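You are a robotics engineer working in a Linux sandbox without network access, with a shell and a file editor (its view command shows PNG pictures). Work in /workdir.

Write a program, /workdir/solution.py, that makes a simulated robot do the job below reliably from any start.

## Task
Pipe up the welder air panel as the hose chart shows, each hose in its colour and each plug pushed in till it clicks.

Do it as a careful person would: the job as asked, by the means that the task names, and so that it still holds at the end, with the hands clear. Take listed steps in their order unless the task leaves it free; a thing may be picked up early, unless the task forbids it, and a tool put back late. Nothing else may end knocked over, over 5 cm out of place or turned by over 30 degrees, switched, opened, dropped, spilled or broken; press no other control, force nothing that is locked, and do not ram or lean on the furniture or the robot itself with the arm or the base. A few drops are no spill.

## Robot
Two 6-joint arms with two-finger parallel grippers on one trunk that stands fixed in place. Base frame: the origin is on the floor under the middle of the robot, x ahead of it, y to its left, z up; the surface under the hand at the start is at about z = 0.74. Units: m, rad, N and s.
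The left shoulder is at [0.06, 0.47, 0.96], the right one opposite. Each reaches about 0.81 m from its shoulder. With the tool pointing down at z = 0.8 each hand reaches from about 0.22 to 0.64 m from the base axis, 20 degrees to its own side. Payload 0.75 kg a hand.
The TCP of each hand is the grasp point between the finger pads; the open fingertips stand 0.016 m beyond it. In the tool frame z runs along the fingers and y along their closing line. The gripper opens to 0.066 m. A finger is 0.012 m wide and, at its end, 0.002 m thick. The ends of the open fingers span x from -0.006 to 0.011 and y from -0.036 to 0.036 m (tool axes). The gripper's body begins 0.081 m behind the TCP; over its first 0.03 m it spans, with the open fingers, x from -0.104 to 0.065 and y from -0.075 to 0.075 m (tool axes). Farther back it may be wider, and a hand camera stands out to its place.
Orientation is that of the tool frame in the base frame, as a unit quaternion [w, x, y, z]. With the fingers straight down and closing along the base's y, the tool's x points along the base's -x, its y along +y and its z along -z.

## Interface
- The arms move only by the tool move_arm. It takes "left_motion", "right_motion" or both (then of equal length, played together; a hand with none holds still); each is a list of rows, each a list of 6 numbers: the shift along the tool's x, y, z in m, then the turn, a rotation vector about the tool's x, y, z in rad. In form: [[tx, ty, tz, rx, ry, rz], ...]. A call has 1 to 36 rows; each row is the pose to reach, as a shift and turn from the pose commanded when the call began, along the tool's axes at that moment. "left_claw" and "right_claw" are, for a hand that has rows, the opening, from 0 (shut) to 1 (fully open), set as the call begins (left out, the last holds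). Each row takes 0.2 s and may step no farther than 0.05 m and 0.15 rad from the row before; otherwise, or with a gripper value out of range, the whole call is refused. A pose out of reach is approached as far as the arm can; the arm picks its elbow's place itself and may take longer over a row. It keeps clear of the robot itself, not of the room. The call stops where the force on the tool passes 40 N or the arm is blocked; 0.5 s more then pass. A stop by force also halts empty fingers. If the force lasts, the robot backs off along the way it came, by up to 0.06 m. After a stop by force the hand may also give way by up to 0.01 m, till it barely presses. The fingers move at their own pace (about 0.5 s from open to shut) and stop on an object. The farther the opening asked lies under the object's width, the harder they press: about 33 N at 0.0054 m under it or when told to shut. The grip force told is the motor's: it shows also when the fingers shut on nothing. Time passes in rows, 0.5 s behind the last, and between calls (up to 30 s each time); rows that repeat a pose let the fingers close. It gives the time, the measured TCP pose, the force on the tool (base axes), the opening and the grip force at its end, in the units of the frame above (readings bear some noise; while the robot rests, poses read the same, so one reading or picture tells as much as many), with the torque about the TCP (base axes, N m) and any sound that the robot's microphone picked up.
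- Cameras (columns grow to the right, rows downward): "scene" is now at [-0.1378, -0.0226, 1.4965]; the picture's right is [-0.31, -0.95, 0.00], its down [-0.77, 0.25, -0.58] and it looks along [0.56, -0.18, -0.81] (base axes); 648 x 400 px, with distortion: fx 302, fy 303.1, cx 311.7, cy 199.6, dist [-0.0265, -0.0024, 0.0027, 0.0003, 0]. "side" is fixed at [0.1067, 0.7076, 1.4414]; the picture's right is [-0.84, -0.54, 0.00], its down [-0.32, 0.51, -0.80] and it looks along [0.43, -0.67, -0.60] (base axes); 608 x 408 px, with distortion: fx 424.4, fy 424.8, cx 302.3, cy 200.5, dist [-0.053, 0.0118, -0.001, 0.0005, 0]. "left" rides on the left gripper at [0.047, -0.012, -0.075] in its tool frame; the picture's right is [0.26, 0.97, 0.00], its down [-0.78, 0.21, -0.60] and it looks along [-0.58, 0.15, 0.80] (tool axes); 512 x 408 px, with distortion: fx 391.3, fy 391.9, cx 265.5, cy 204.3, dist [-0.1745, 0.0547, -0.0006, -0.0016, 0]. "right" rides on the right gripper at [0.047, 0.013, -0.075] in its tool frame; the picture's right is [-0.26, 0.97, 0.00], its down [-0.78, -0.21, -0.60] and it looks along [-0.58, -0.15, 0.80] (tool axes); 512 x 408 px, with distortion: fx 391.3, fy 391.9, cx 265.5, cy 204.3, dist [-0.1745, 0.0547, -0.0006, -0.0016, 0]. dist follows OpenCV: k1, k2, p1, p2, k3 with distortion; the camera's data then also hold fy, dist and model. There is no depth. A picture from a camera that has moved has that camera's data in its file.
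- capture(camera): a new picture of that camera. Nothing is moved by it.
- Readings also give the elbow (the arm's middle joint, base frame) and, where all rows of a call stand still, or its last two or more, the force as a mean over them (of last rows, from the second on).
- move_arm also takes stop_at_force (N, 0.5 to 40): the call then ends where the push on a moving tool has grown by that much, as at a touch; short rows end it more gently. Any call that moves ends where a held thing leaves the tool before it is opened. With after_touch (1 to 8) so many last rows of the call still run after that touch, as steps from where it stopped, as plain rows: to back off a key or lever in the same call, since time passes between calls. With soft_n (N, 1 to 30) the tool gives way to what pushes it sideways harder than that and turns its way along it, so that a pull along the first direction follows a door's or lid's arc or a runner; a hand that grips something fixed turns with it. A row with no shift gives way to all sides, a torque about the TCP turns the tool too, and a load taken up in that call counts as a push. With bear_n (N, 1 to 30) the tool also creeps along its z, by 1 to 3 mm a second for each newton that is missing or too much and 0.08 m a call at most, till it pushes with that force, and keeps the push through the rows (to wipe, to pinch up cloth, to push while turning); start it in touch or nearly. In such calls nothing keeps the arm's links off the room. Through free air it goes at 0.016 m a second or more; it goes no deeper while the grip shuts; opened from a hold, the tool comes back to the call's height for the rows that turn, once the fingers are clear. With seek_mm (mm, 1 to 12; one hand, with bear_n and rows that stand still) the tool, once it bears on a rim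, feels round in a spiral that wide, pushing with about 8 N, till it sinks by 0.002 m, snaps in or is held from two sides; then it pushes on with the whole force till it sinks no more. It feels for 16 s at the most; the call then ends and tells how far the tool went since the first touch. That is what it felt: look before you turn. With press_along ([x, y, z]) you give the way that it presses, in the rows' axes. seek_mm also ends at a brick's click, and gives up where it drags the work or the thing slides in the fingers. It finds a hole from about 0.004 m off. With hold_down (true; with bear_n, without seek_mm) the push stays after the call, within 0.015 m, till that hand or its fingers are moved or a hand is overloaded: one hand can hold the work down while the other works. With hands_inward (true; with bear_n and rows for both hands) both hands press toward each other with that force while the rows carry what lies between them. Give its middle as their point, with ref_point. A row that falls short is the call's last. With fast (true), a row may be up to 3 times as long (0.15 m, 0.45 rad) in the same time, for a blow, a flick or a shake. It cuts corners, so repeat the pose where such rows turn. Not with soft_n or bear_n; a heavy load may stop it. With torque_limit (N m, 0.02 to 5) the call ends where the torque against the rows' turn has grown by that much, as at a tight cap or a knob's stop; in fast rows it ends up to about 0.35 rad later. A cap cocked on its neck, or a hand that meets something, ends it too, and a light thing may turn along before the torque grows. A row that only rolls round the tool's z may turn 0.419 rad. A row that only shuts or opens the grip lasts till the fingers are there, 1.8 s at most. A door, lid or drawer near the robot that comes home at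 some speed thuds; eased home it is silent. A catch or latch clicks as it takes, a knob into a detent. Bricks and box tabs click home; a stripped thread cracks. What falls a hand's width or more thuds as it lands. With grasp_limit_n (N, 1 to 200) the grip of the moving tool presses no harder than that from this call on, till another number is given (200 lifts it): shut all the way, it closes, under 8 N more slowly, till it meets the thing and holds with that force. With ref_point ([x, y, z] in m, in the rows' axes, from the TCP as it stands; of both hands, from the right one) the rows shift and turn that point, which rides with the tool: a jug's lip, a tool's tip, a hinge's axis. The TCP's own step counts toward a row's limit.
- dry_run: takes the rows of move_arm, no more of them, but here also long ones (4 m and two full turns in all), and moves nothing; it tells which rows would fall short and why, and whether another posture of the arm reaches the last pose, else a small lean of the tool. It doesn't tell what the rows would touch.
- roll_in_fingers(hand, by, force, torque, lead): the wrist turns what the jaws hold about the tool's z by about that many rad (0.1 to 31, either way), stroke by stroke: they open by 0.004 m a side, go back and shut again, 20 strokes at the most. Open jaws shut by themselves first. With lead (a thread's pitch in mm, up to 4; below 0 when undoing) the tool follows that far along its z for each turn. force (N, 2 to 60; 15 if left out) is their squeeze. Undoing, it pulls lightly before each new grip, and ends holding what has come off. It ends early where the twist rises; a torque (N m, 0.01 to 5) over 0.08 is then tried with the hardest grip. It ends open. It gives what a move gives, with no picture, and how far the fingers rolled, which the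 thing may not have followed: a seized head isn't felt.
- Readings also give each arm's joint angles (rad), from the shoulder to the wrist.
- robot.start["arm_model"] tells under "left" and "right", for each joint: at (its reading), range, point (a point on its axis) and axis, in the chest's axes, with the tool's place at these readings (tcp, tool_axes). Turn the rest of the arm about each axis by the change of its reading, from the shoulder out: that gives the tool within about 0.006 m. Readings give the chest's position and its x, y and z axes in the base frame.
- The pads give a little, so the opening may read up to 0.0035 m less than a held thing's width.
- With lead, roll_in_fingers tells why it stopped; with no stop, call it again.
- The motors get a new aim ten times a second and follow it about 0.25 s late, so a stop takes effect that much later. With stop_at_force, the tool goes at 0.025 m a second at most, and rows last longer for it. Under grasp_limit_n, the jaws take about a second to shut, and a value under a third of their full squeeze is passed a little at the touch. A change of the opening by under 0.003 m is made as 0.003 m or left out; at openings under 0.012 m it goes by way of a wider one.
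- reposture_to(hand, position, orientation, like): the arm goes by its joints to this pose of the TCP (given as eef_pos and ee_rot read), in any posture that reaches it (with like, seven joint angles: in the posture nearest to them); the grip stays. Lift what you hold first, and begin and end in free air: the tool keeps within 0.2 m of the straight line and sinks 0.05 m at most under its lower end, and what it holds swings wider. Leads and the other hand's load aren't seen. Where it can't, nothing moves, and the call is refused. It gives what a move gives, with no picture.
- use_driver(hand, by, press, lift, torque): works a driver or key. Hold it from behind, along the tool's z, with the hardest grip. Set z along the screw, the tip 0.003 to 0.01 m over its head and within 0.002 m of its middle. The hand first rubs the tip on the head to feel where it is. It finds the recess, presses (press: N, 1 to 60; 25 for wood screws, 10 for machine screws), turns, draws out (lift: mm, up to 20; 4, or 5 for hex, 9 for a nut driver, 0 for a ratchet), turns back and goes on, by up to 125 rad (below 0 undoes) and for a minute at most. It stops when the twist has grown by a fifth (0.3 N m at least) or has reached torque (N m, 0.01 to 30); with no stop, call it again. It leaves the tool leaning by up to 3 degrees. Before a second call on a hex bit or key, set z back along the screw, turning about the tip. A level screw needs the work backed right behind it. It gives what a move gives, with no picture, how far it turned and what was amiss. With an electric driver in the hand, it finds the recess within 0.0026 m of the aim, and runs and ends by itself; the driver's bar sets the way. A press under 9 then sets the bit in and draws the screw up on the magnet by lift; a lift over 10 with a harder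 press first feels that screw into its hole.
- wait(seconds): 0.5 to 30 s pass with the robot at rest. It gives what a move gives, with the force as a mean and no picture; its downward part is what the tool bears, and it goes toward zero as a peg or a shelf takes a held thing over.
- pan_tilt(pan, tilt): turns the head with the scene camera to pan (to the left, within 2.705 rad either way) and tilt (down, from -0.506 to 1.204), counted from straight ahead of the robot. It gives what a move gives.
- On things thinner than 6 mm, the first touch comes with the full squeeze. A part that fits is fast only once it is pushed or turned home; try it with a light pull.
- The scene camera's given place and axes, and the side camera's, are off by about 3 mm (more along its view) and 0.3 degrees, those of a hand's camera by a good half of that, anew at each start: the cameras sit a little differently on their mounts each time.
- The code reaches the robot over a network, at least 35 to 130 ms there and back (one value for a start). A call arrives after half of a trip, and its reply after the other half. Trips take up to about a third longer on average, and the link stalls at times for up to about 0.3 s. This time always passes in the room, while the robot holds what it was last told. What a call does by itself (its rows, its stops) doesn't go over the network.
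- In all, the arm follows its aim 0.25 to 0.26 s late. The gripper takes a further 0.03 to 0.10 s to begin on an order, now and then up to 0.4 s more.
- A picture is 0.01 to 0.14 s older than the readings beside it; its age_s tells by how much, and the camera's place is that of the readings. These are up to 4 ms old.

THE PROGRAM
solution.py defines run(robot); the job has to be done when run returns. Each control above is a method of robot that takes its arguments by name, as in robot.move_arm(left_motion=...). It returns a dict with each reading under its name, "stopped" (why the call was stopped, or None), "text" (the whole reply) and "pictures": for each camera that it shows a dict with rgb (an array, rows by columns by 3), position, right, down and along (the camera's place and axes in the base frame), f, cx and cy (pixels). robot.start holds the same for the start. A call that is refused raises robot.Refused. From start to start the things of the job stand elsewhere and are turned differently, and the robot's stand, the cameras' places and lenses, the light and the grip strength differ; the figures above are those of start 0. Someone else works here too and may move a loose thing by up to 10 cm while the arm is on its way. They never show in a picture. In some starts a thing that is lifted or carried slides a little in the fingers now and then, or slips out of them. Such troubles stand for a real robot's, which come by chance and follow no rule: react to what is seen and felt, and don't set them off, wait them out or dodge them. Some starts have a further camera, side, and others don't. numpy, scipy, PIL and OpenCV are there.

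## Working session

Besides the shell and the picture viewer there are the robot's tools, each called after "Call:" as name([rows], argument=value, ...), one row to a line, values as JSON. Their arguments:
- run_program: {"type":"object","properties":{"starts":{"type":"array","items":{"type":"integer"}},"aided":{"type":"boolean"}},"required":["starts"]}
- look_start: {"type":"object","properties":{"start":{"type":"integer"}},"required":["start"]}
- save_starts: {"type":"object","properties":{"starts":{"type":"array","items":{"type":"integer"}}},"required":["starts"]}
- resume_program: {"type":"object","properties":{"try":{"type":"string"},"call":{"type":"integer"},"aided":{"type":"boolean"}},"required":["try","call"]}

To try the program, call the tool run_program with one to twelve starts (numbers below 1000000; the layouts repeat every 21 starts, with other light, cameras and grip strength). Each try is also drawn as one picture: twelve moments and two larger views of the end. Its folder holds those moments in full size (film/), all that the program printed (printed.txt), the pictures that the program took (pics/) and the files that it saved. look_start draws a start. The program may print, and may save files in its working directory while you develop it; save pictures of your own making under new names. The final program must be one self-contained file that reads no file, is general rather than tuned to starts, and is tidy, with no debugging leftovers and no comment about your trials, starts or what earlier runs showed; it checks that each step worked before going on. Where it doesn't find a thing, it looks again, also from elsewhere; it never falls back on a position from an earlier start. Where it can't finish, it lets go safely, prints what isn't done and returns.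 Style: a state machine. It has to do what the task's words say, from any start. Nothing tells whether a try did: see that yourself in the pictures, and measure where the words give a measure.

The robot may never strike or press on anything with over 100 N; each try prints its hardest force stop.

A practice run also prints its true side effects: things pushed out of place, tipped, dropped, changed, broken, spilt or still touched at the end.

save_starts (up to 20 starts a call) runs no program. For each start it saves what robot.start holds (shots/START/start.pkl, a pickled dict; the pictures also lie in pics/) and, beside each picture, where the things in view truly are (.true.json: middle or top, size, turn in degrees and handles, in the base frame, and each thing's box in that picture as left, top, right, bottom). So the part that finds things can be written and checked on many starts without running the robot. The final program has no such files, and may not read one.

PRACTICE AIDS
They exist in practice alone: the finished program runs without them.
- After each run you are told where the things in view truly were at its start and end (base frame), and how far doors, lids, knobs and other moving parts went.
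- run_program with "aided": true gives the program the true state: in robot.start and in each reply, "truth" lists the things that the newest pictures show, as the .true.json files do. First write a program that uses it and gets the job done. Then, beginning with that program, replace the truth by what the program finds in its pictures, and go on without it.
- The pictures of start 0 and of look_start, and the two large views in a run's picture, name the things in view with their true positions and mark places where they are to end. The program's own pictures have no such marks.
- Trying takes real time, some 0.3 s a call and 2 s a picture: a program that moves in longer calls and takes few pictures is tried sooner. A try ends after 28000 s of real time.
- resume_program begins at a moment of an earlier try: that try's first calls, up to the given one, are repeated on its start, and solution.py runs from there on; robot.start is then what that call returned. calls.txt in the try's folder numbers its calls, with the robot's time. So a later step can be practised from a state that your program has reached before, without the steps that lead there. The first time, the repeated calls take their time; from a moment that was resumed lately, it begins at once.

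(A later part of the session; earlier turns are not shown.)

```bash
cd /workdir && cat src/e_job.py
```

```text
# ---------------------------------------------------------------- the job

class State(enum.Enum):
    READ = enum.auto()
    SURVEY = enum.auto()
    CHOOSE = enum.auto()
    FIND = enum.auto()
    PEER = enum.auto()
    APPROACH = enum.auto()
    GRASP = enum.auto()
    CARRY = enum.auto()
    ALIGN = enum.auto()
    INSERT = enum.auto()
    PUSH = enum.auto()
    RELEASE = enum.auto()
    RELAY = enum.auto()
    SET_DOWN = enum.auto()
    RECOVER = enum.auto()
    INSPECT = enum.auto()
    FINISH = enum.auto()
    DONE = enum.auto()


class Job:
    """The state machine: each state is a method that gives the next state."""

    MOST_TROUBLES = 60
    # Where the tip is aimed, as (left, up) from the hole's middle, after so many misses.
    AIMS = MM * np.array([[0, 0], [0, 0], [0, 1.2], [0, -1.2]])
    # The forces of the pushes on a plug's latch: with the first hold, and with later ones.
    PUSHES = ((24, 32, 41), (27, 37, 48))
    # Where a plug is sought, as (ahead, left) of where it was thought to be.
    SEARCH = ((0, 0), (-0.03, 0.05), (-0.03, -0.05), (-0.13, 0), (-0.11, 0.14), (-0.11, -0.14),
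              (0.02, 0.16), (0.02, -0.16), (-0.06, 0.28), (-0.06, -0.28))

    def __init__(self, robot):
        self.robot = robot
        self.arms = [Arm(robot, hand) for hand in HANDS]
        self.calibration = self.arm = self.end = self.step = self.plan = self.lead = None
        self.ends, self.views, self.roll, self.misses = [], [], 0.0, 0
        self.chance = np.random.default_rng(0)

    def run(self):
        state, troubles = State.READ, 0
        while state is not State.DONE:
            try:
                state = getattr(self, state.name.lower())()
            except (Trouble, self.robot.Refused) as trouble:
                print(f"{state.name.lower()}, {self.end or 'panel'}: {trouble}")
                troubles += 1
                if state is State.FINISH:
                    state = State.DONE
                elif state is State.READ or troubles > self.MOST_TROUBLES:
                    state = State.FINISH
                else:
                    state = State.CHOOSE if state is State.RECOVER else State.RECOVER

    # ---- what is known

    @property
    def panel(self):
        return self.calibration.panel

    @property
    def carried(self):
        return self.arm.held.moved(self.arm.tool)

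    def seated_plugs(self):
        return [self.panel.seated(end.colour, end.port) for end in self.ends if end.seated]

    def obstacles(self):
        """The panel and the plugs that the hand has to keep clear of while it works on the present end."""
        rows = [panel_balls(self.panel)] + [plug_balls(plug, True) for plug in self.seated_plugs()]
        return np.vstack(rows + [plug_balls(end.plug, False) for end in self.ends
                                 if not (end.seated or end.lost or end is self.end)])

    def others(self):
        """One end of each hose but the present one."""
        return [end for end in self.ends if end.port < end.partner.port and self.end not in (end, end.partner)]

    def strands(self):
        """The hoses around the present plug, as obstacles: those from the ports, and loose ones of other colours."""
        plug, middle = self.end.plug, self.end.plug.at(-0.04)
        colours = {end.colour for end in self.others() if not (end.seated and end.partner.seated)
                   and gaps(middle[None], [course(end.plug, end.partner.plug)])[0] < 0.15}
        rows = [hovering_balls(trace_hose(self.views, seated, 0.17)) for seated in self.seated_plugs()
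                if abs((seated.seam - middle) @ self.panel.left) < 0.19]
        return np.vstack(rows + [balls(find_strands(self.views, self.panel, plug.seam, colours - {plug.colour}), 0.0, 0.2)])

    def look(self):
        self.views = self.views[-5:] + [self.arm.look(self.seated_plugs())]
        return self.views[-1]

    def note(self, view, colours=COLOURS):
        """Matches the plugs in a picture to the ends that are not yet seated."""
        panel = self.panel
        for colour in colours:
            ends = []
            for end in (end for end in self.ends if end.colour == colour and not end.seated):
                plug = find_in_port(view, colour, panel, end.port) if end.tried else None
                if plug is None:
                    ends.append(end)
                else:
                    end.see(plug)
                    end.seated = end.pushes > 1 and panel.depth(plug, end.port) > SEATED_DEPTH - 1.8 * MM
            plugs = find_plugs(view, colour, panel, [end.plug for end in ends if end.fresh]) if ends else []
            if plugs:
                gains = np.array([[plug.score - 0.45 - np.sum((plug.seam - end.expected.seam) ** 2) / (0.6 if end.lost else 0.06)
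                                   for end in ends] for plug in plugs]).clip(0)
                for row, column in zip(*linear_sum_assignment(gains, maximize=True)):
                    if gains[row, column] > 0:
                        ends[column].see(plugs[row])

    def tip_error(self):
        """Where the held plug's tip is from its port, as (inward, left, up)."""
        panel = self.panel
        return panel.local(self.carried.at(TIP)) - panel.local(panel.ports[self.end.port])

    def glide(self, depth):
        """Where the tip should be from its port at this depth.

        It comes in on a slope, from above and from the robot's middle, so that no joint has to turn back.
        """
        slope = 0.22 * max(-depth - 3 * MM, 0)
        return np.append(depth, self.AIMS[self.misses] + [-self.arm.side * slope, slope])

    def glide_pose(self, depth):
        tool = port_pose(self.panel, self.end.port, self.arm.held, 0, self.roll)
        return shifted(tool, self.panel.frame[:3, :3] @ self.glide(depth))

    def drawn_back(self):
        """The tool's pose with the held plug just off the bench and clear of the plugs in the ports."""
        tip = self.carried.at(TIP)
        back = max(self.panel.local(tip)[0] + 0.045, 0)
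        return shifted(self.arm.tool, max(REST_Z + 5 * MM - tip[2], 0) * UP - back * self.panel.inward)

    def check_hold(self):
        """Looks at the held plug and its port, and makes sure that the plug still sits well in the fingers."""
        if abs(self.arm.gap - GRIP_GAP) > 2 * MM:
            raise Trouble("the plug has slipped from the fingers")
        self.look()
        held, leniency = self.arm.held, self.end.setbacks / PATIENCE
        along, _, rise = (held.at(GRIP_STATION) - GRIP) @ held.axes()
        pitch = np.arctan2(held.axis[2], -held.axis[0]) - self.plan.tilt
        if held.score < 0.58 - 0.2 * leniency or rise < -3 * MM * (1 + leniency) or abs(along) > 10 * MM or abs(pitch) > 0.3:
            raise Trouble("the plug sits badly in the fingers")

    # ---- moves

    def reach(self, goal, branch=1, opening=None):
        """Takes the empty hand to a pose high over the hoses."""
        if self.arm.astray:
            self.arm.jump(self.arm.joints)
        if self.arm.branch != branch:
            self.arm.jump(self.arm.solve(goal, branch))
        self.arm.travel([goal], opening=opening)

    def use(self, arm):
        """Makes this the working arm, with the other one out of its way."""
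        if self.arm not in (None, arm):
            self.reach(park_pose(self.arm))
        self.arm = arm

    def overlook(self, point, distance, arms, yaw=0.0):
        """Brings the camera of one of these arms over a point; tells whether one gets there."""
        options = [(*view_pose(arm, point, distance, yaw), arm) for arm in arms]
        cost, goal, arm = min(options, key=lambda option: option[0] + 3 * (option[2] is not self.arm))
        if cost < np.inf:
            self.use(arm)
            self.reach(goal, opening=FULL_OPENING)
        return cost < np.inf

    def glance(self, point):
        """Looks at a point of the bench for the present end, each time from another side."""
        end, point = self.end, np.append(np.clip(point[0], 0.33, self.panel.middle[0] - 0.03), point[1:])
        yaw = (0, 0.5, -0.5)[end.looks % 3] + self.chance.uniform(-0.2, 0.2) * bool(end.snags)
        end.looks += 1
        if self.overlook(point, 0.27, self.arms, yaw):
            self.note(self.look())

    def creep(self, depth):
        """Takes the held plug's tip a short step along its glide, making up for most of its error."""
        error = self.tip_error()
        shift = self.panel.frame[:3, :3] @ (self.glide(depth) - error + 0.25 * (error - self.glide(error[0])))
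        if self.arm.slide(shifted(self.arm.tool, shift), self.arm.lead)["stopped"]:
            raise Trouble("the plug was stopped on its way to the port")

    def press(self, origin, depth, force, pulse=False):
        """Aims the held plug this far along the port's axis from origin, and with this force beyond that."""
        arm, inward = self.arm, self.panel.inward
        arm.slide(shifted(origin, depth * inward), self.lead + arm.give(force * inward, arm.held.at(TIP)), pulse)
        if not arm.clicked and self.tip_error()[0] > SEATED_DEPTH + 7 * MM:
            raise Trouble("the plug gives way in the fingers")

    def mouth_pose(self):
        """The tool's pose, as it is turned now, with the held plug's tip in the port's mouth."""
        return shifted(self.arm.tool, self.panel.frame[:3, :3] @ (self.glide(0) - self.tip_error()))

    def let_go(self):
        """Opens the fingers, and draws the hand out along them and up. A plug that has clicked is seated."""
        arm, end = self.arm, self.end
        arm.grip(max(GRIP_OPENING - 3 * MM, arm.gap + 4 * MM))
        if arm.clicked and arm.held is not None:
            end.seated, end.plug = True, self.panel.seated(end.colour, end.port)
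        arm.held = None
        if arm.astray:
            arm.jump(arm.joints)
        clear = backed(arm.tool, np.clip((CARRY_Z - arm.tool[2, 3]) / -arm.tool[2, 2], 0.01, 0.08))
        arm.travel([clear, raised(arm, clear, max(0.88, clear[2, 3]), arm.branch)], step=0.022)

    # ---- states

    def read(self):
        """Finds the panel and reads the chart with the head's camera."""
        for arm in self.arms:
            arm.jump(arm.solve(park_pose(arm), 1))
        for pan, tilt in ((0.0, 0.78), (-0.1, 0.68), (0.1, 0.6), (0.0, 0.86)):
            self.robot.pan_tilt(pan=pan, tilt=tilt)
            view = View(self.robot.capture(camera="scene")["pictures"]["scene"])
            panel = find_panel(view)
            chart = None if panel is None else read_chart(view, Panel(*panel))
            if chart:
                break
        else:
            raise Trouble("the panel or its chart was not found")
        self.calibration = Calibration(panel)
        for arm in self.arms:
            arm.calibration = self.calibration
        for colour, ports in chart:
            first, second = (End(colour, port, self.panel) for port in ports)
            first.partner, second.partner = second, first
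            self.ends += [first, second]
        return State.SURVEY

    def survey(self):
        """Looks over the hoses and the ports with both hands."""
        for arm, sideways in itertools.product(self.arms[::-1], (0.36, 0.2, 0.05)):
            if self.overlook(place(self.panel.frame, (-0.12, arm.side * sideways, -PORT_HEIGHT)), 0.3, [arm]):
                self.note(self.look())
        self.views = []
        return State.CHOOSE

    def choose(self):
        """Picks the next end: that of a hose that is begun, else the first of the best plan."""
        ends = [end for end in self.ends if end.waiting]
        begun = [end for end in ends if not end.partner.waiting or self.panel.depth(end.plug, end.port) > 0]
        self.end = self.step = None
        if not ends:
            return State.INSPECT
        if begun:
            self.end = min(begun, key=lambda end: not end.tried)
        else:
            self.step = Planner(self.ends, self.panel, self.arms).next_step()
            self.end = end = self.step.end
            if self.step.port == end.partner.port:
                end.port, end.partner.port = end.partner.port, end.port
        return State.APPROACH if self.end.fresh and self.end.looks else State.FIND

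    def find(self):
        """Looks for the plug where it is thought to be, then farther and farther around, until it is seen well."""
        end, spot = self.end, self.end.expected.at(-0.04)
        end.fresh = False
        for count, shift in enumerate(self.SEARCH):
            end.lost = end.lost or count > 2
            self.glance(spot + np.append(shift, 0))
            if end.seated or end.fresh and end.plug.score > 0.68 - 0.08 * count:
                return State.CHOOSE
        raise Trouble("the plug was not found")

    def peer(self):
        """Takes a further look at a plug that is hard to get at, to see how the hoses around it run."""
        end, before = self.end, self.end.plug
        self.glance(before.at(-0.06))
        if end.plug.score < before.score:
            end.plug = before
        return State.CHOOSE if end.seated else State.APPROACH

    def approach(self):
        """Plans the grasp, brings the hand close and measures the plug from there.

        The hose is taken instead to lay it elsewhere: by plan, or because its second plug is hard to take.
        """
        end, obstacles = self.end, np.vstack([self.obstacles(), self.strands()])
        relaying, grasps = self.step is not None and self.step.port is None, []
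        if not relaying:
            grasps += plan_grasps(self.arms, end.plug, self.panel, end.port, obstacles)
        if relaying or end.partner.seated and self.panel.depth(end.plug, end.port) < 0:
            arms, length, longest = ([self.step.arm], RELAY_LEASH, 0.11) if relaying else (self.arms, 0.04, 0.14)
            grasps += plan_leashes(arms, end.plug, trace_hose(self.views, end.plug, longest), length, obstacles)
        costs = [grasp.cost + (grasp.arm is not self.arm) + 7 * end.repeats(grasp) + (10 + 2 * end.relays) * (grasp.leash > 0)
                 for grasp in grasps]
        plan = grasps[np.argmin(costs + min(end.snags, 4) * self.chance.random(len(grasps)))]
        if end.looks < (3 if plan.leash and not relaying else 2 if plan.cost > 9 else 1):
            return State.PEER
        if plan.cost == np.inf or self.step is not None and plan.cost > 15 + 3 * end.setbacks:
            raise Trouble("there is no room for the fingers")

        self.use(plan.arm)
        arm, near = plan.arm, backed(plan.pose(), 0.04)
        high = raised(arm, backed(near, 0.03), near[2, 3] + 0.075, plan.branch)
        if arm.astray or arm.branch != plan.branch or np.linalg.norm((arm.tool - near)[:2, 3]) > 0.15:
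            self.reach(raised(arm, high, high[2, 3] + 0.03, plan.branch), plan.branch)
        arm.travel([high, backed(near, 0.02), near], opening=plan.opening + 12 * MM * (not plan.leash))
        before, view = end.plug, self.look()
        self.note(view, [end.colour])
        if end.seated:
            return State.RELEASE
        if np.linalg.norm(end.plug.seam - before.seam) > 8 * MM or end.plug.axis @ before.axis < 0.97:
            raise Trouble("the plug is not where it was")
        self.plan = plan._replace(target=centred(view, plan.target) if plan.leash else end.plug)
        return State.GRASP

    def grasp(self):
        """Goes down along the fingers and closes them on the plug's sleeve, or on its hose."""
        arm, plan, goal = self.arm, self.plan, self.plan.pose()
        self.views, arm.clicked = [], False
        for end in self.ends:
            end.fresh, end.looks = False, 0
        self.end.attempts.append(plan.target.at(GRIP_STATION))
        coming, touching = plan.way_in()
        arm.travel(coming, step=0.016, opening=plan.opening)
        arm.feel(touching)
        if (goal - arm.tool)[:3, 3] @ goal[:3, 2] > 7 * MM:
            raise Trouble("the fingers were held up")
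        arm.grip(0)
        if not (MM < arm.gap < 7.5 * MM if plan.leash else abs(arm.gap - GRIP_GAP) < 0.8 * MM):
            raise Trouble(f"the fingers closed to {arm.gap / MM:.1f} mm")
        held = plan.target.moved(np.linalg.inv(goal if plan.on_bench else arm.tool))
        axis = unit(held.axis * [1, 0, 1])
        arm.held = Plug(held.colour, held.at(GRIP_STATION) * [1, 0, 1] + (plan.leash - GRIP_STATION) * axis, axis)
        self.roll, self.misses = plan.roll, 0
        if plan.leash:
            return State.SET_DOWN if self.step is None else State.RELAY
        depth = self.panel.depth(plan.target, self.end.port)
        if depth > 6 * MM and self.end.setbacks % 2:
            arm.move([shifted(arm.tool, 1.5 * MM * self.panel.inward)])
            return State.INSERT
        return State.ALIGN if depth > 0 else State.CARRY

    def carry(self):
        """Draws the plug clear, lifts it over the hoses and brings it in front of its port."""
        arm, end, panel = self.arm, self.end, self.panel
        cost, self.roll = plan_insertion(arm, arm.branch, arm.held, panel, end.port, self.obstacles())
        if cost > 12 + 3 * end.setbacks:
            return State.SET_DOWN
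        clear, ready = self.drawn_back(), self.glide_pose(-0.028)
        over = shifted(ready, (CARRY_Z - panel.middle[2]) * UP - 0.012 * panel.inward)
        if self.step is not None:
            end.partner.plug = self.step.landing
        arm.travel([clear, shifted(clear, (CARRY_Z - place(clear, arm.held.seam)[2]) * UP), over, ready], step=0.024)
        self.check_hold()
        return State.ALIGN

    def align(self):
        """Runs the plug's tip up to the hole, steered by a picture that shows both."""
        self.arm.travel([self.glide_pose(-0.032), self.glide_pose(-0.018)], step=0.012)
        for depth in (-13, -9):
            self.creep(depth * MM)
        self.check_hold()
        for depth in (-6, -3.5, -1):
            self.creep(depth * MM)
        return State.INSERT

    def insert(self):
        """Feels the tip into the hole, in short steps and with little force."""
        self.end.tried, self.lead = True, self.arm.lead
        origin, depth, force = self.mouth_pose(), self.tip_error()[0], 0
        while depth < 6.5 * MM and force <= (6 if depth < 3 * MM else 12):
            self.press(origin, depth + 3 * MM, force)
            before, depth = depth, self.tip_error()[0]
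            force += 3 * (depth - before < 2 * MM)
        if depth > 4.5 * MM:
            return State.RELEASE if self.arm.clicked else State.PUSH
        if self.misses + 1 == len(self.AIMS):
            raise Trouble("the plug did not find its hole")
        self.misses += 1
        self.arm.move([self.arm.tool])
        return State.ALIGN

    def push(self):
        """Pushes the plug home, harder each time, until it clicks; one that gives no click is taken anew."""
        arm, end, origin = self.arm, self.end, self.mouth_pose()
        for force in self.PUSHES[end.pushes > 0]:
            self.press(origin, SEATED_DEPTH - 2 * MM, force, pulse=True)
            if arm.clicked:
                return State.RELEASE
        end.plug, end.pushes = self.panel.seated(end.colour, end.port), end.pushes + 1
        end.set_back()
        return State.RELEASE

    def release(self):
        """Stops pushing and lets go."""
        self.arm.move([self.arm.tool])
        self.let_go()
        return State.CHOOSE

    def relay(self):
        """Lifts the hose clear of the bench and lays it down in its new lane."""
        arm, end, step = self.arm, self.end, self.step
        path = relay_path(arm, arm.held, self.panel, step.goal, step.landing)
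        end.relays = end.partner.relays = end.relays + 1
        end.snags = end.partner.snags = 0
        arm.travel(path[:3], step=0.025)
        end.plug, end.partner.plug = step.goal, step.landing
        arm.move(path[3:], step=0.02)
        self.let_go()
        self.step = None
        return State.FIND

    def set_down(self):
        """Lays the held plug on the bench: on a free place if its hose is begun, else in the lane that it came from."""
        arm, end, panel, leash = self.arm, self.end, self.panel, self.plan.leash
        end.set_back()
        if end.partner.seated or panel.depth(self.plan.target, end.port) > 0:
            end.plug = plan_rest(arm, leash, end, panel, self.arms, self.others(), self.obstacles(), self.chance)
        else:
            forward = max(-0.1 - panel.local(self.plan.target.seam)[0], 0)
            end.plug = self.plan.target.moved(pose(position=forward * panel.inward))
        clear = self.drawn_back()
        if leash and end.partner.seated:
            end.relays += 1
            for back in np.arange(0.01, min(leash + 0.03, arm.tool[0, 3] - 0.28), 0.01):
                tool = shifted(arm.tool, back * (0.25 * UP - self.plan.target.axis))
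                if not taut(arm.held.moved(shifted(tool, 0.05 * UP)), leash, end.partner.plug):
                    clear = tool
        goal = holding(arm.held, end.plug, 3 * MM)
        overhead = [shifted(tool, max(CARRY_Z - tool[2, 3], 0) * UP) for tool in (clear, goal)]
        arm.move([clear, *overhead, goal], step=0.02)
        self.let_go()
        return State.CHOOSE

    def recover(self):
        """After a setback: lays down what is still held, unless it sticks in its port, and clears the hand."""
        arm, end = self.arm, self.end
        if arm.held is not None and not arm.clicked:
            end.plug = self.carried
            if arm.gap > 2 * MM and not 4.5 * MM < self.panel.depth(end.plug, end.port) < SEATED_DEPTH + 8 * MM:
                with contextlib.suppress(Trouble, self.robot.Refused):
                    return self.set_down()
        if end is not None:
            end.set_back()
            end.fresh = False
        if arm.held is not None or arm.tool[2, 3] < 0.86:
            self.let_go()
        return State.CHOOSE

    def inspect(self):
        """Looks along the ports; where one is empty or its plug is not home, that end is taken up again."""
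        for ports in np.split(np.arange(len(self.panel.ports)), 4)[::self.arm.side]:
            doubts = [end for end in self.ends if end.seated and end.port in ports]
            for yaw in (0, 0.3, -0.3):
                if doubts and self.overlook(np.mean([end.plug.seam for end in doubts], axis=0), 0.22, self.arms, yaw):
                    view = self.look()
                    view.open = view.bare
                    plugs = [find_in_port(view, end.colour, self.panel, end.port) for end in doubts]
                    doubts = [end for end, plug in zip(doubts, plugs)
                              if plug is None or self.panel.depth(plug, end.port) < SEATED_DEPTH - 2.6 * MM]
            for end in doubts:
                end.seated = end.fresh = False
                end.set_back()
        self.views = []
        return State.CHOOSE if any(end.waiting for end in self.ends) else State.FINISH

    def finish(self):
        """Tells what is left undone, and parks the hand."""
        for end in self.ends:
            if not end.seated:
                print(f"Not done: the {end} is not plugged in.")
        if not self.ends:
            print("Not done: no hose is plugged in.")
        if self.arm is not None:
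            if self.arm.tool[2, 3] < 0.86 or self.arm.held is not None:
                self.let_go()
            self.reach(park_pose(self.arm), opening=FULL_OPENING)
        return State.DONE


def run(robot):
    Job(robot).run()
```

Call:
run_program(starts=[54,55,56,57,58,59,60,61,62,63,64,65])

```text
start 54: the program ran to its end; ended at 1429 s after 986 calls; force stops 5, the hardest at 40 N; side effects: none; picture: runs/017_start54/film.png
truly, at the start (base frame, m): blue air hose middle [0.259, 0.105, 0.745]; blue hose plug middle [0.359, 0.162, 0.748], turned -74.0 degrees; blue hose plug middle [0.374, 0.099, 0.748], turned -81.0 degrees; red air hose middle [0.359, 0.263, 0.744]; red hose plug middle [0.47, 0.288, 0.748], turned -89.0 degrees; red hose plug middle [0.471, 0.24, 0.748], turned -89.0 degrees; yellow air hose middle [0.386, 0.097, 0.744]; yellow hose plug middle [0.498, 0.081, 0.748], turned -111.0 degrees; yellow hose plug middle [0.481, 0.036, 0.748], turned -111.0 degrees; black air hose middle [0.296, -0.185, 0.744]; black hose plug middle [0.39, -0.122, 0.748], turned -68.0 degrees; black hose plug middle [0.408, -0.166, 0.748], turned -68.0 degrees; green air hose middle [0.374, -0.085, 0.744]; green hose plug middle [0.481, -0.078, 0.748], turned -88.0 degrees; green hose plug middle [0.483, -0.126, 0.748], turned -89.0 degrees; yellow air hose middle [0.293, -0.345, 0.744]
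truly, at the end (base frame, m): blue air hose middle [0.442, 0.181, 0.781]; blue hose plug middle [0.538, 0.113, 0.79], turned -91.0 degrees; blue hose plug middle [0.538, 0.25, 0.79], turned -89.0 degrees; red air hose middle [0.43, 0.179, 0.77]; red hose plug middle [0.538, 0.209, 0.79], turned -90.0 degrees; red hose plug middle [0.539, 0.155, 0.79], turned -90.0 degrees; yellow air hose middle [0.446, -0.002, 0.782]; yellow hose plug middle [0.538, -0.078, 0.79], turned -92.0 degrees; yellow hose plug middle [0.539, 0.07, 0.79], turned -89.0 degrees; black air hose middle [0.429, -0.019, 0.78]; black hose plug middle [0.539, -0.037, 0.79], turned 89.0 degrees; black hose plug middle [0.539, 0.017, 0.79], turned 90.0 degrees; green air hose middle [0.433, -0.155, 0.771]; green hose plug middle [0.537, -0.121, 0.79], turned -90.0 degrees; green hose plug middle [0.539, -0.217, 0.79], turned -90.0 degrees; yellow air hose middle [0.441, -0.215, 0.778]
NOT seated 14 setbacks 19 clock 1429 real 4729

start 55: the program ran to its end; ended at 1181 s after 802 calls; force stops 3, the hardest at 40 N; side effects: none; picture: runs/017_start55/film.png
truly, at the start (base frame, m): blue air hose middle [0.374, 0.169, 0.744]; blue hose plug middle [0.487, 0.175, 0.748], turned -99.0 degrees; blue hose plug middle [0.48, 0.128, 0.748], turned -99.0 degrees; red air hose middle [0.344, 0.274, 0.744]; red hose plug middle [0.452, 0.309, 0.748], turned -85.0 degrees; red hose plug middle [0.457, 0.261, 0.748], turned -85.0 degrees; yellow air hose middle [0.348, 0.043, 0.744]; yellow hose plug middle [0.457, 0.072, 0.748], turned -87.0 degrees; yellow hose plug middle [0.46, 0.025, 0.748], turned -87.0 degrees; black air hose middle [0.394, -0.144, 0.744]; black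 hose plug middle [0.507, -0.129, 0.748], turned -95.0 degrees; black hose plug middle [0.503, -0.177, 0.748], turned -95.0 degrees; green air hose middle [0.288, -0.055, 0.744]; green hose plug middle [0.394, -0.015, 0.748], turned -82.0 degrees; green hose plug middle [0.401, -0.063, 0.748], turned -82.0 degrees; yellow air hose middle [0.328, -0.372, 0.744]
truly, at the end (base frame, m): blue air hose middle [0.443, 0.181, 0.78]; blue hose plug middle [0.538, 0.113, 0.79], turned -91.0 degrees; blue hose plug middle [0.539, 0.251, 0.79], turned -89.0 degrees; red air hose middle [0.431, 0.18, 0.769]; red hose plug middle [0.539, 0.209, 0.79], turned -90.0 degrees; red hose plug middle [0.539, 0.155, 0.79], turned -90.0 degrees; yellow air hose middle [0.447, -0.005, 0.782]; yellow hose plug middle [0.539, -0.079, 0.79], turned -91.0 degrees; yellow hose plug middle [0.539, 0.07, 0.79], turned -89.0 degrees; black air hose middle [0.455, 0.033, 0.769]; black hose plug middle [0.538, -0.037, 0.79], turned 88.0 degrees; black hose plug middle [0.538, 0.017, 0.79], turned 91.0 degrees; green air hose middle [0.437, -0.171, 0.78]; green hose plug middle [0.539, -0.217, 0.79], turned -90.0 degrees; green hose plug middle [0.538, -0.122, 0.79], turned -89.0 degrees; yellow air hose middle [0.432, -0.217, 0.772]
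ALL seated 16 setbacks 9 clock 1181 real 4050

start 56: the program ran to its end; ended at 1092 s after 782 calls; force stops 2, the hardest at 40 N; side effects: none; picture: runs/017_start56/film.png
truly, at the start (base frame, m): blue air hose middle [0.335, 0.166, 0.744]; blue hose plug middle [0.449, 0.18, 0.748], turned -94.0 degrees; blue hose plug middle [0.443, 0.133, 0.748], turned -95.0 degrees; red air hose middle [0.365, 0.256, 0.744]; red hose plug middle [0.456, 0.322, 0.748], turned -67.0 degrees; red hose plug middle [0.477, 0.278, 0.748], turned -66.0 degrees; yellow air hose middle [0.3, 0.079, 0.747]; yellow hose plug middle [0.415, 0.061, 0.748], turned -110.0 degrees; yellow hose plug middle [0.389, 0.012, 0.748], turned -114.0 degrees; black air hose middle [0.288, -0.146, 0.747]; black hose plug middle [0.399, -0.126, 0.748], turned -92.0 degrees; black hose plug middle [0.398, -0.175, 0.748], turned -94.0 degrees; green air hose middle [0.382, 0.024, 0.744]; green hose plug middle [0.494, 0.041, 0.748], turned -94.0 degrees; green hose plug middle [0.492, -0.007, 0.748], turned -93.0 degrees; yellow air hose middle [0.386, -0.382, 0.744]
truly, at the end (base frame, m): blue air hose middle [0.443, 0.183, 0.777]; blue hose plug middle [0.538, 0.113, 0.79], turned -90.0 degrees; blue hose plug middle [0.539, 0.251, 0.79], turned -89.0 degrees; red air hose middle [0.43, 0.172, 0.776]; red hose plug middle [0.539, 0.209, 0.79], turned -90.0 degrees; red hose plug middle [0.539, 0.155, 0.79], turned -90.0 degrees; yellow air hose middle [0.434, -0.004, 0.773]; yellow hose plug middle [0.538, 0.07, 0.79], turned -89.0 degrees; yellow hose plug middle [0.538, -0.079, 0.79], turned -91.0 degrees; black air hose middle [0.433, -0.007, 0.776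]; black hose plug middle [0.539, -0.037, 0.79], turned -90.0 degrees; black hose plug middle [0.538, 0.017, 0.79], turned -90.0 degrees; green air hose middle [0.43, -0.169, 0.772]; green hose plug middle [0.537, -0.121, 0.79], turned -89.0 degrees; green hose plug middle [0.539, -0.217, 0.79], turned -90.0 degrees; yellow air hose middle [0.439, -0.217, 0.779]
ALL seated 16 setbacks 12 clock 1092 real 3980

start 57: the program ran to its end; ended at 1006 s after 736 calls; force stops 1, the hardest at 41 N; side effects: none; picture: runs/017_start57/film.png
truly, at the start (base frame, m): blue air hose middle [0.34, 0.217, 0.744]; blue hose plug middle [0.441, 0.267, 0.748], turned -77.0 degrees; blue hose plug middle [0.455, 0.222, 0.748], turned -76.0 degrees; red air hose middle [0.387, 0.337, 0.744]; red hose plug middle [0.481, 0.4, 0.748], turned -68.0 degrees; red hose plug middle [0.499, 0.356, 0.748], turned -68.0 degrees; yellow air hose middle [0.332, 0.133, 0.744]; yellow hose plug middle [0.44, 0.173, 0.748], turned -81.0 degrees; yellow hose plug middle [0.443, 0.125, 0.748], turned -81.0 degrees; black air hose middle [0.341, -0.082, 0.747]; black hose plug middle [0.449, -0.055, 0.748], turned 111.0 degrees; black hose plug middle [0.446, -0.093, 0.75], turned 74.0 degrees; green air hose middle [0.356, -0.003, 0.744]; green hose plug middle [0.449, 0.057, 0.748], turned -72.0 degrees; green hose plug middle [0.471, 0.013, 0.748], turned -70.0 degrees; yellow air hose middle [0.38, -0.296, 0.744]
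truly, at the end (base frame, m): blue air hose middle [0.443, 0.284, 0.781]; blue hose plug middle [0.539, 0.213, 0.79], turned -91.0 degrees; blue hose plug middle [0.539, 0.351, 0.79], turned -90.0 degrees; red air hose middle [0.429, 0.283, 0.77]; red hose plug middle [0.538, 0.309, 0.79], turned -90.0 degrees; red hose plug middle [0.538, 0.255, 0.79], turned -90.0 degrees; yellow air hose middle [0.434, 0.099, 0.777]; yellow hose plug middle [0.539, 0.171, 0.79], turned -90.0 degrees; yellow hose plug middle [0.539, 0.022, 0.79], turned -91.0 degrees; black air hose middle [0.43, 0.086, 0.779]; black hose plug middle [0.539, 0.063, 0.79], turned 91.0 degrees; black hose plug middle [0.539, 0.117, 0.79], turned 90.0 degrees; green air hose middle [0.436, -0.07, 0.776]; green hose plug middle [0.538, -0.021, 0.79], turned 92.0 degrees; green hose plug middle [0.538, -0.117, 0.79], turned 90.0 degrees; yellow air hose middle [0.439, -0.115, 0.789]
ALL seated 16 setbacks 3 clock 1006 real 3566

start 58: the program ran to its end; ended at 917 s after 658 calls; force stops 0; side effects: none; picture: runs/017_start58/film.png
truly, at the start (base frame, m): blue air hose middle [0.322, 0.262, 0.744]; blue hose plug middle [0.421, 0.314, 0.748], turned -71.0 degrees; blue hose plug middle [0.437, 0.269, 0.748], turned -71.0 degrees; red air hose middle [0.335, 0.497, 0.744]; red hose plug middle [0.445, 0.469, 0.748], turned -117.0 degrees; red hose plug middle [0.423, 0.426, 0.748], turned -117.0 degrees; yellow air hose middle [0.256, 0.207, 0.747]; yellow hose plug middle [0.36, 0.239, 0.75], turned 113.0 degrees; yellow hose plug middle [0.362, 0.214, 0.748], turned 88.0 degrees; black air hose middle [0.289, 0.01, 0.744]; black hose plug middle [0.402,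 0.021, 0.748], turned -97.0 degrees; black hose plug middle [0.397, -0.027, 0.748], turned -97.0 degrees; green air hose middle [0.324, 0.095, 0.744]; green hose plug middle [0.431, 0.132, 0.748], turned -82.0 degrees; green hose plug middle [0.437, 0.085, 0.748], turned -84.0 degrees; yellow air hose middle [0.26, -0.209, 0.744]
truly, at the end (base frame, m): blue air hose middle [0.395, 0.338, 0.782]; blue hose plug middle [0.489, 0.263, 0.79], turned -91.0 degrees; blue hose plug middle [0.489, 0.401, 0.79], turned -90.0 degrees; red air hose middle [0.38, 0.334, 0.771]; red hose plug middle [0.489, 0.359, 0.79], turned -90.0 degrees; red hose plug middle [0.488, 0.305, 0.79], turned -90.0 degrees; yellow air hose middle [0.397, 0.146, 0.787]; yellow hose plug middle [0.489, 0.221, 0.79], turned 90.0 degrees; yellow hose plug middle [0.489, 0.071, 0.79], turned 89.0 degrees; black air hose middle [0.379, 0.141, 0.773]; black hose plug middle [0.488, 0.167, 0.79], turned -90.0 degrees; black hose plug middle [0.489, 0.113, 0.79], turned -90.0 degrees; green air hose middle [0.38, -0.019, 0.777]; green hose plug middle [0.488, -0.067, 0.79], turned 90.0 degrees; green hose plug middle [0.488, 0.029, 0.79], turned 91.0 degrees; yellow air hose middle [0.389, -0.065, 0.781]
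ALL seated 16 setbacks 4 clock 917 real 3230

start 59: the program ran to its end; ended at 1316 s after 874 calls; force stops 2, the hardest at 40 N; side effects: none; picture: runs/017_start59/film.png
truly, at the start (base frame, m): blue air hose middle [0.38, 0.124, 0.744]; blue hose plug middle [0.477, 0.172, 0.748], turned -65.0 degrees; blue hose plug middle [0.497, 0.129, 0.748], turned -65.0 degrees; red air hose middle [0.342, 0.255, 0.744]; red hose plug middle [0.455, 0.266, 0.748], turned -97.0 degrees; red hose plug middle [0.449, 0.218, 0.748], turned -97.0 degrees; yellow air hose middle [0.29, 0.068, 0.744]; yellow hose plug middle [0.403, 0.078, 0.748], turned -97.0 degrees; yellow hose plug middle [0.397, 0.031, 0.748], turned -97.0 degrees; black air hose middle [0.285, -0.107, 0.744]; black hose plug middle [0.398, -0.121, 0.748], turned -110.0 degrees; black hose plug middle [0.382, -0.166, 0.748], turned -109.0 degrees; green air hose middle [0.395, -0.012, 0.744]; green hose plug middle [0.501, 0.029, 0.748], turned -81.0 degrees; green hose plug middle [0.509, -0.018, 0.748], turned -81.0 degrees; yellow air hose middle [0.322, -0.336, 0.744]
truly, at the end (base frame, m): blue air hose middle [0.432, 0.172, 0.783]; blue hose plug middle [0.538, 0.113, 0.79], turned 89.0 degrees; blue hose plug middle [0.538, 0.251, 0.79], turned 91.0 degrees; red air hose middle [0.429, 0.18, 0.773]; red hose plug middle [0.538, 0.209, 0.79], turned -90.0 degrees; red hose plug middle [0.538, 0.155, 0.79], turned -90.0 degrees; yellow air hose middle [0.435, -0.005, 0.773]; yellow hose plug middle [0.539, 0.071, 0.79], turned -89.0 degrees; yellow hose plug middle [0.539, -0.079, 0.79], turned -91.0 degrees; black air hose middle [0.433, -0.015, 0.776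]; black hose plug middle [0.539, -0.037, 0.79], turned -91.0 degrees; black hose plug middle [0.538, 0.017, 0.79], turned -89.0 degrees; green air hose middle [0.437, -0.17, 0.779]; green hose plug middle [0.538, -0.217, 0.79], turned -90.0 degrees; green hose plug middle [0.539, -0.121, 0.79], turned -89.0 degrees; yellow air hose middle [0.432, -0.217, 0.773]
ALL seated 16 setbacks 18 clock 1316 real 4686

start 60: the program ran to its end; ended at 1103 s after 763 calls; force stops 1, the hardest at 40 N; side effects: none; picture: runs/017_start60/film.png
truly, at the start (base frame, m): blue air hose middle [0.325, 0.286, 0.744]; blue hose plug middle [0.436, 0.312, 0.748], turned -89.0 degrees; blue hose plug middle [0.437, 0.264, 0.748], turned -89.0 degrees; red air hose middle [0.295, 0.431, 0.744]; red hose plug middle [0.407, 0.41, 0.748], turned -113.0 degrees; red hose plug middle [0.388, 0.366, 0.748], turned -113.0 degrees; yellow air hose middle [0.315, 0.189, 0.744]; yellow hose plug middle [0.426, 0.212, 0.748], turned -91.0 degrees; yellow hose plug middle [0.425, 0.164, 0.748], turned -91.0 degrees; black air hose middle [0.296, -0.012, 0.744]; black hose plug middle [0.404, 0.023, 0.748], turned -84.0 degrees; black hose plug middle [0.408, -0.024, 0.748], turned -84.0 degrees; green air hose middle [0.386, 0.008, 0.745]; green hose plug middle [0.487, 0.053, 0.748], turned -73.0 degrees; green hose plug middle [0.502, 0.007, 0.748], turned -72.0 degrees; yellow air hose middle [0.289, -0.239, 0.751]
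truly, at the end (base frame, m): blue air hose middle [0.442, 0.331, 0.783]; blue hose plug middle [0.539, 0.263, 0.79], turned -90.0 degrees; blue hose plug middle [0.538, 0.4, 0.79], turned -89.0 degrees; red air hose middle [0.431, 0.336, 0.769]; red hose plug middle [0.538, 0.359, 0.79], turned -90.0 degrees; red hose plug middle [0.539, 0.305, 0.79], turned -90.0 degrees; yellow air hose middle [0.447, 0.147, 0.779]; yellow hose plug middle [0.539, 0.071, 0.79], turned -91.0 degrees; yellow hose plug middle [0.539, 0.221, 0.79], turned -89.0 degrees; black air hose middle [0.429, 0.131, 0.775]; black hose plug middle [0.538, 0.167, 0.79], turned -90.0 degrees; black hose plug middle [0.539, 0.113, 0.79], turned -89.0 degrees; green air hose middle [0.441, -0.036, 0.777]; green hose plug middle [0.539, 0.029, 0.79], turned 91.0 degrees; green hose plug middle [0.539, -0.067, 0.79], turned 91.0 degrees; yellow air hose middle [0.44, -0.069, 0.783]
ALL seated 16 setbacks 8 clock 1103 real 4025

start 61: the program ran to its end; ended at 1130 s after 844 calls; force stops 3, the hardest at 40 N; side effects: none; picture: runs/017_start61/film.png
truly, at the start (base frame, m): blue air hose middle [0.288, 0.278, 0.744]; blue hose plug middle [0.396, 0.316, 0.748], turned -83.0 degrees; blue hose plug middle [0.401, 0.268, 0.748], turned -83.0 degrees; red air hose middle [0.371, 0.433, 0.744]; red hose plug middle [0.483, 0.414, 0.748], turned -112.0 degrees; red hose plug middle [0.465, 0.37, 0.748], turned -112.0 degrees; yellow air hose middle [0.283, 0.205, 0.744]; yellow hose plug middle [0.395, 0.218, 0.748], turned -96.0 degrees; yellow hose plug middle [0.39, 0.17, 0.748], turned -96.0 degrees; black air hose middle [0.332, -0.041, 0.744]; black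 hose plug middle [0.424, 0.022, 0.748], turned -69.0 degrees; black hose plug middle [0.445, -0.022, 0.748], turned -69.0 degrees; green air hose middle [0.38, 0.114, 0.744]; green hose plug middle [0.477, 0.173, 0.748], turned -71.0 degrees; green hose plug middle [0.493, 0.127, 0.748], turned -71.0 degrees; yellow air hose middle [0.37, -0.179, 0.744]
truly, at the end (base frame, m): blue air hose middle [0.442, 0.331, 0.783]; blue hose plug middle [0.539, 0.263, 0.79], turned -90.0 degrees; blue hose plug middle [0.538, 0.401, 0.79], turned -89.0 degrees; red air hose middle [0.43, 0.331, 0.77]; red hose plug middle [0.538, 0.359, 0.79], turned -90.0 degrees; red hose plug middle [0.538, 0.305, 0.79], turned -90.0 degrees; yellow air hose middle [0.446, 0.146, 0.785]; yellow hose plug middle [0.539, 0.071, 0.79], turned -90.0 degrees; yellow hose plug middle [0.538, 0.22, 0.79], turned -89.0 degrees; black air hose middle [0.434, 0.136, 0.774]; black hose plug middle [0.539, 0.166, 0.79], turned 91.0 degrees; black hose plug middle [0.538, 0.113, 0.79], turned 89.0 degrees; green air hose middle [0.438, -0.022, 0.777]; green hose plug middle [0.538, -0.067, 0.79], turned -90.0 degrees; green hose plug middle [0.539, 0.029, 0.79], turned -89.0 degrees; yellow air hose middle [0.434, -0.079, 0.771]
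ALL seated 16 setbacks 9 clock 1130 real 4002

start 62: the program ran to its end; ended at 947 s after 698 calls; force stops 4, the hardest at 40 N; side effects: none; picture: runs/017_start62/film.png
truly, at the start (base frame, m): blue air hose middle [0.352, 0.183, 0.744]; blue hose plug middle [0.455, 0.227, 0.748], turned -77.0 degrees; blue hose plug middle [0.467, 0.183, 0.748], turned -81.0 degrees; red air hose middle [0.277, 0.243, 0.744]; red hose plug middle [0.369, 0.313, 0.748], turned -64.0 degrees; red hose plug middle [0.386, 0.267, 0.748], turned -64.0 degrees; yellow air hose middle [0.321, 0.11, 0.744]; yellow hose plug middle [0.431, 0.134, 0.748], turned -91.0 degrees; yellow hose plug middle [0.431, 0.086, 0.748], turned -91.0 degrees; black air hose middle [0.306, -0.129, 0.744]; black hose plug middle [0.41, -0.084, 0.748], turned -79.0 degrees; black hose plug middle [0.42, -0.131, 0.748], turned -79.0 degrees; green air hose middle [0.306, -0.005, 0.744]; green hose plug middle [0.415, 0.026, 0.748], turned -86.0 degrees; green hose plug middle [0.418, -0.022, 0.748], turned -86.0 degrees; yellow air hose middle [0.321, -0.277, 0.746]
truly, at the end (base frame, m): blue air hose middle [0.443, 0.234, 0.78]; blue hose plug middle [0.538, 0.163, 0.79], turned -91.0 degrees; blue hose plug middle [0.539, 0.301, 0.79], turned -90.0 degrees; red air hose middle [0.431, 0.232, 0.769]; red hose plug middle [0.539, 0.259, 0.79], turned -90.0 degrees; red hose plug middle [0.539, 0.205, 0.79], turned -90.0 degrees; yellow air hose middle [0.434, 0.045, 0.774]; yellow hose plug middle [0.538, 0.121, 0.79], turned -89.0 degrees; yellow hose plug middle [0.538, -0.029, 0.79], turned -91.0 degrees; black air hose middle [0.441, 0.01, 0.782];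 black hose plug middle [0.539, 0.013, 0.79], turned -90.0 degrees; black hose plug middle [0.538, 0.066, 0.79], turned -88.0 degrees; green air hose middle [0.438, -0.088, 0.782]; green hose plug middle [0.539, -0.071, 0.79], turned -91.0 degrees; green hose plug middle [0.538, -0.166, 0.79], turned -92.0 degrees; yellow air hose middle [0.44, -0.164, 0.784]
ALL seated 16 setbacks 4 clock 947 real 3881

start 63: the program ran to its end; ended at 1270 s after 872 calls; force stops 9, the hardest at 54 N; side effects: none; picture: runs/017_start63/film.png
truly, at the start (base frame, m): blue air hose middle [0.273, 0.181, 0.744]; blue hose plug middle [0.351, 0.263, 0.748], turned -56.0 degrees; blue hose plug middle [0.378, 0.223, 0.748], turned -56.0 degrees; red air hose middle [0.315, 0.291, 0.744]; red hose plug middle [0.413, 0.341, 0.748], turned -70.0 degrees; red hose plug middle [0.43, 0.296, 0.748], turned -70.0 degrees; yellow air hose middle [0.285, 0.08, 0.744]; yellow hose plug middle [0.363, 0.162, 0.748], turned -56.0 degrees; yellow hose plug middle [0.39, 0.123, 0.748], turned -56.0 degrees; black air hose middle [0.383, -0.053, 0.744]; black hose plug middle [0.493, -0.024, 0.748], turned -87.0 degrees; black hose plug middle [0.495, -0.072, 0.748], turned -87.0 degrees; green air hose middle [0.356, 0.123, 0.753]; green hose plug middle [0.462, 0.094, 0.748], turned -113.0 degrees; green hose plug middle [0.443, 0.051, 0.748], turned -113.0 degrees; yellow air hose middle [0.395, -0.258, 0.744]
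truly, at the end (base frame, m): blue air hose middle [0.433, 0.283, 0.773]; blue hose plug middle [0.538, 0.351, 0.79], turned -89.0 degrees; blue hose plug middle [0.539, 0.213, 0.79], turned -90.0 degrees; red air hose middle [0.433, 0.281, 0.775]; red hose plug middle [0.539, 0.255, 0.79], turned -90.0 degrees; red hose plug middle [0.538, 0.309, 0.79], turned -89.0 degrees; yellow air hose middle [0.435, 0.093, 0.772]; yellow hose plug middle [0.538, 0.171, 0.79], turned -89.0 degrees; yellow hose plug middle [0.538, 0.021, 0.79], turned -91.0 degrees; black air hose middle [0.435, 0.08, 0.772]; black hose plug middle [0.538, 0.117, 0.79], turned -90.0 degrees; black hose plug middle [0.538, 0.063, 0.79], turned 95.0 degrees; green air hose middle [0.442, -0.075, 0.787]; green hose plug middle [0.539, -0.117, 0.79], turned -90.0 degrees; green hose plug middle [0.539, -0.021, 0.79], turned -89.0 degrees; yellow air hose middle [0.44, -0.114, 0.774]
ALL seated 16 setbacks 18 clock 1270 real 5007

start 64: the program ran to its end; ended at 865 s after 644 calls; force stops 2, the hardest at 40 N; side effects: none; picture: runs/017_start64/film.png
truly, at the start (base frame, m): blue air hose middle [0.313, 0.268, 0.744]; blue hose plug middle [0.426, 0.26, 0.748], turned -106.0 degrees; blue hose plug middle [0.413, 0.214, 0.748], turned -106.0 degrees; red air hose middle [0.357, 0.376, 0.744]; red hose plug middle [0.463, 0.418, 0.748], turned -81.0 degrees; red hose plug middle [0.47, 0.371, 0.748], turned -81.0 degrees; yellow air hose middle [0.354, 0.138, 0.744]; yellow hose plug middle [0.464, 0.163, 0.748], turned -90.0 degrees; yellow hose plug middle [0.464, 0.115, 0.748], turned -90.0 degrees; black air hose middle [0.312, -0.058, 0.744]; black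 hose plug middle [0.419, -0.021, 0.748], turned -83.0 degrees; black hose plug middle [0.425, -0.068, 0.748], turned -83.0 degrees; green air hose middle [0.346, 0.037, 0.744]; green hose plug middle [0.453, 0.074, 0.748], turned -83.0 degrees; green hose plug middle [0.458, 0.027, 0.748], turned -83.0 degrees; yellow air hose middle [0.296, -0.276, 0.744]
truly, at the end (base frame, m): blue air hose middle [0.442, 0.283, 0.776]; blue hose plug middle [0.538, 0.213, 0.79], turned -91.0 degrees; blue hose plug middle [0.538, 0.351, 0.79], turned -89.0 degrees; red air hose middle [0.43, 0.273, 0.775]; red hose plug middle [0.539, 0.309, 0.79], turned -90.0 degrees; red hose plug middle [0.539, 0.255, 0.79], turned -90.0 degrees; yellow air hose middle [0.447, 0.095, 0.782]; yellow hose plug middle [0.539, 0.021, 0.79], turned -90.0 degrees; yellow hose plug middle [0.539, 0.171, 0.79], turned -89.0 degrees; black air hose middle [0.431, 0.09, 0.768]; black hose plug middle [0.538, 0.117, 0.79], turned -90.0 degrees; black hose plug middle [0.539, 0.063, 0.79], turned -90.0 degrees; green air hose middle [0.431, -0.068, 0.771]; green hose plug middle [0.539, -0.021, 0.79], turned -90.0 degrees; green hose plug middle [0.539, -0.117, 0.79], turned -90.0 degrees; yellow air hose middle [0.441, -0.113, 0.778]
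ALL seated 16 setbacks 1 clock 864 real 3111

start 65: the program ran to its end; ended at 1226 s after 848 calls; force stops 3, the hardest at 40 N; side effects: none; picture: runs/017_start65/film.png
truly, at the start (base frame, m): blue air hose middle [0.383, 0.117, 0.744]; blue hose plug middle [0.49, 0.154, 0.748], turned -81.0 degrees; blue hose plug middle [0.497, 0.106, 0.748], turned -81.0 degrees; red air hose middle [0.369, 0.217, 0.744]; red hose plug middle [0.473, 0.261, 0.748], turned -79.0 degrees; red hose plug middle [0.482, 0.214, 0.748], turned -79.0 degrees; yellow air hose middle [0.317, 0.027, 0.744]; yellow hose plug middle [0.415, 0.084, 0.748], turned -72.0 degrees; yellow hose plug middle [0.429, 0.038, 0.748], turned -72.0 degrees; black air hose middle [0.292, -0.138, 0.746]; black hose plug middle [0.405, -0.128, 0.748], turned -95.0 degrees; black hose plug middle [0.401, -0.17, 0.748], turned -95.0 degrees; green air hose middle [0.401, -0.112, 0.744]; green hose plug middle [0.512, -0.089, 0.748], turned -90.0 degrees; green hose plug middle [0.511, -0.137, 0.748], turned -90.0 degrees; yellow air hose middle [0.316, -0.346, 0.744]
truly, at the end (base frame, m): blue air hose middle [0.443, 0.181, 0.78]; blue hose plug middle [0.539, 0.113, 0.79], turned -92.0 degrees; blue hose plug middle [0.538, 0.25, 0.79], turned -89.0 degrees; red air hose middle [0.43, 0.181, 0.77]; red hose plug middle [0.539, 0.209, 0.79], turned -90.0 degrees; red hose plug middle [0.538, 0.155, 0.79], turned -90.0 degrees; yellow air hose middle [0.434, -0.005, 0.773]; yellow hose plug middle [0.537, 0.071, 0.79], turned -89.0 degrees; yellow hose plug middle [0.539, -0.079, 0.79], turned -91.0 degrees; black air hose middle [0.433, -0.008, 0.775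]; black hose plug middle [0.538, -0.037, 0.79], turned -90.0 degrees; black hose plug middle [0.538, 0.016, 0.79], turned -89.0 degrees; green air hose middle [0.431, -0.168, 0.772]; green hose plug middle [0.538, -0.121, 0.79], turned -90.0 degrees; green hose plug middle [0.539, -0.217, 0.79], turned -90.0 degrees; yellow air hose middle [0.44, -0.215, 0.778]
ALL seated 16 setbacks 14 clock 1226 real 4398
```

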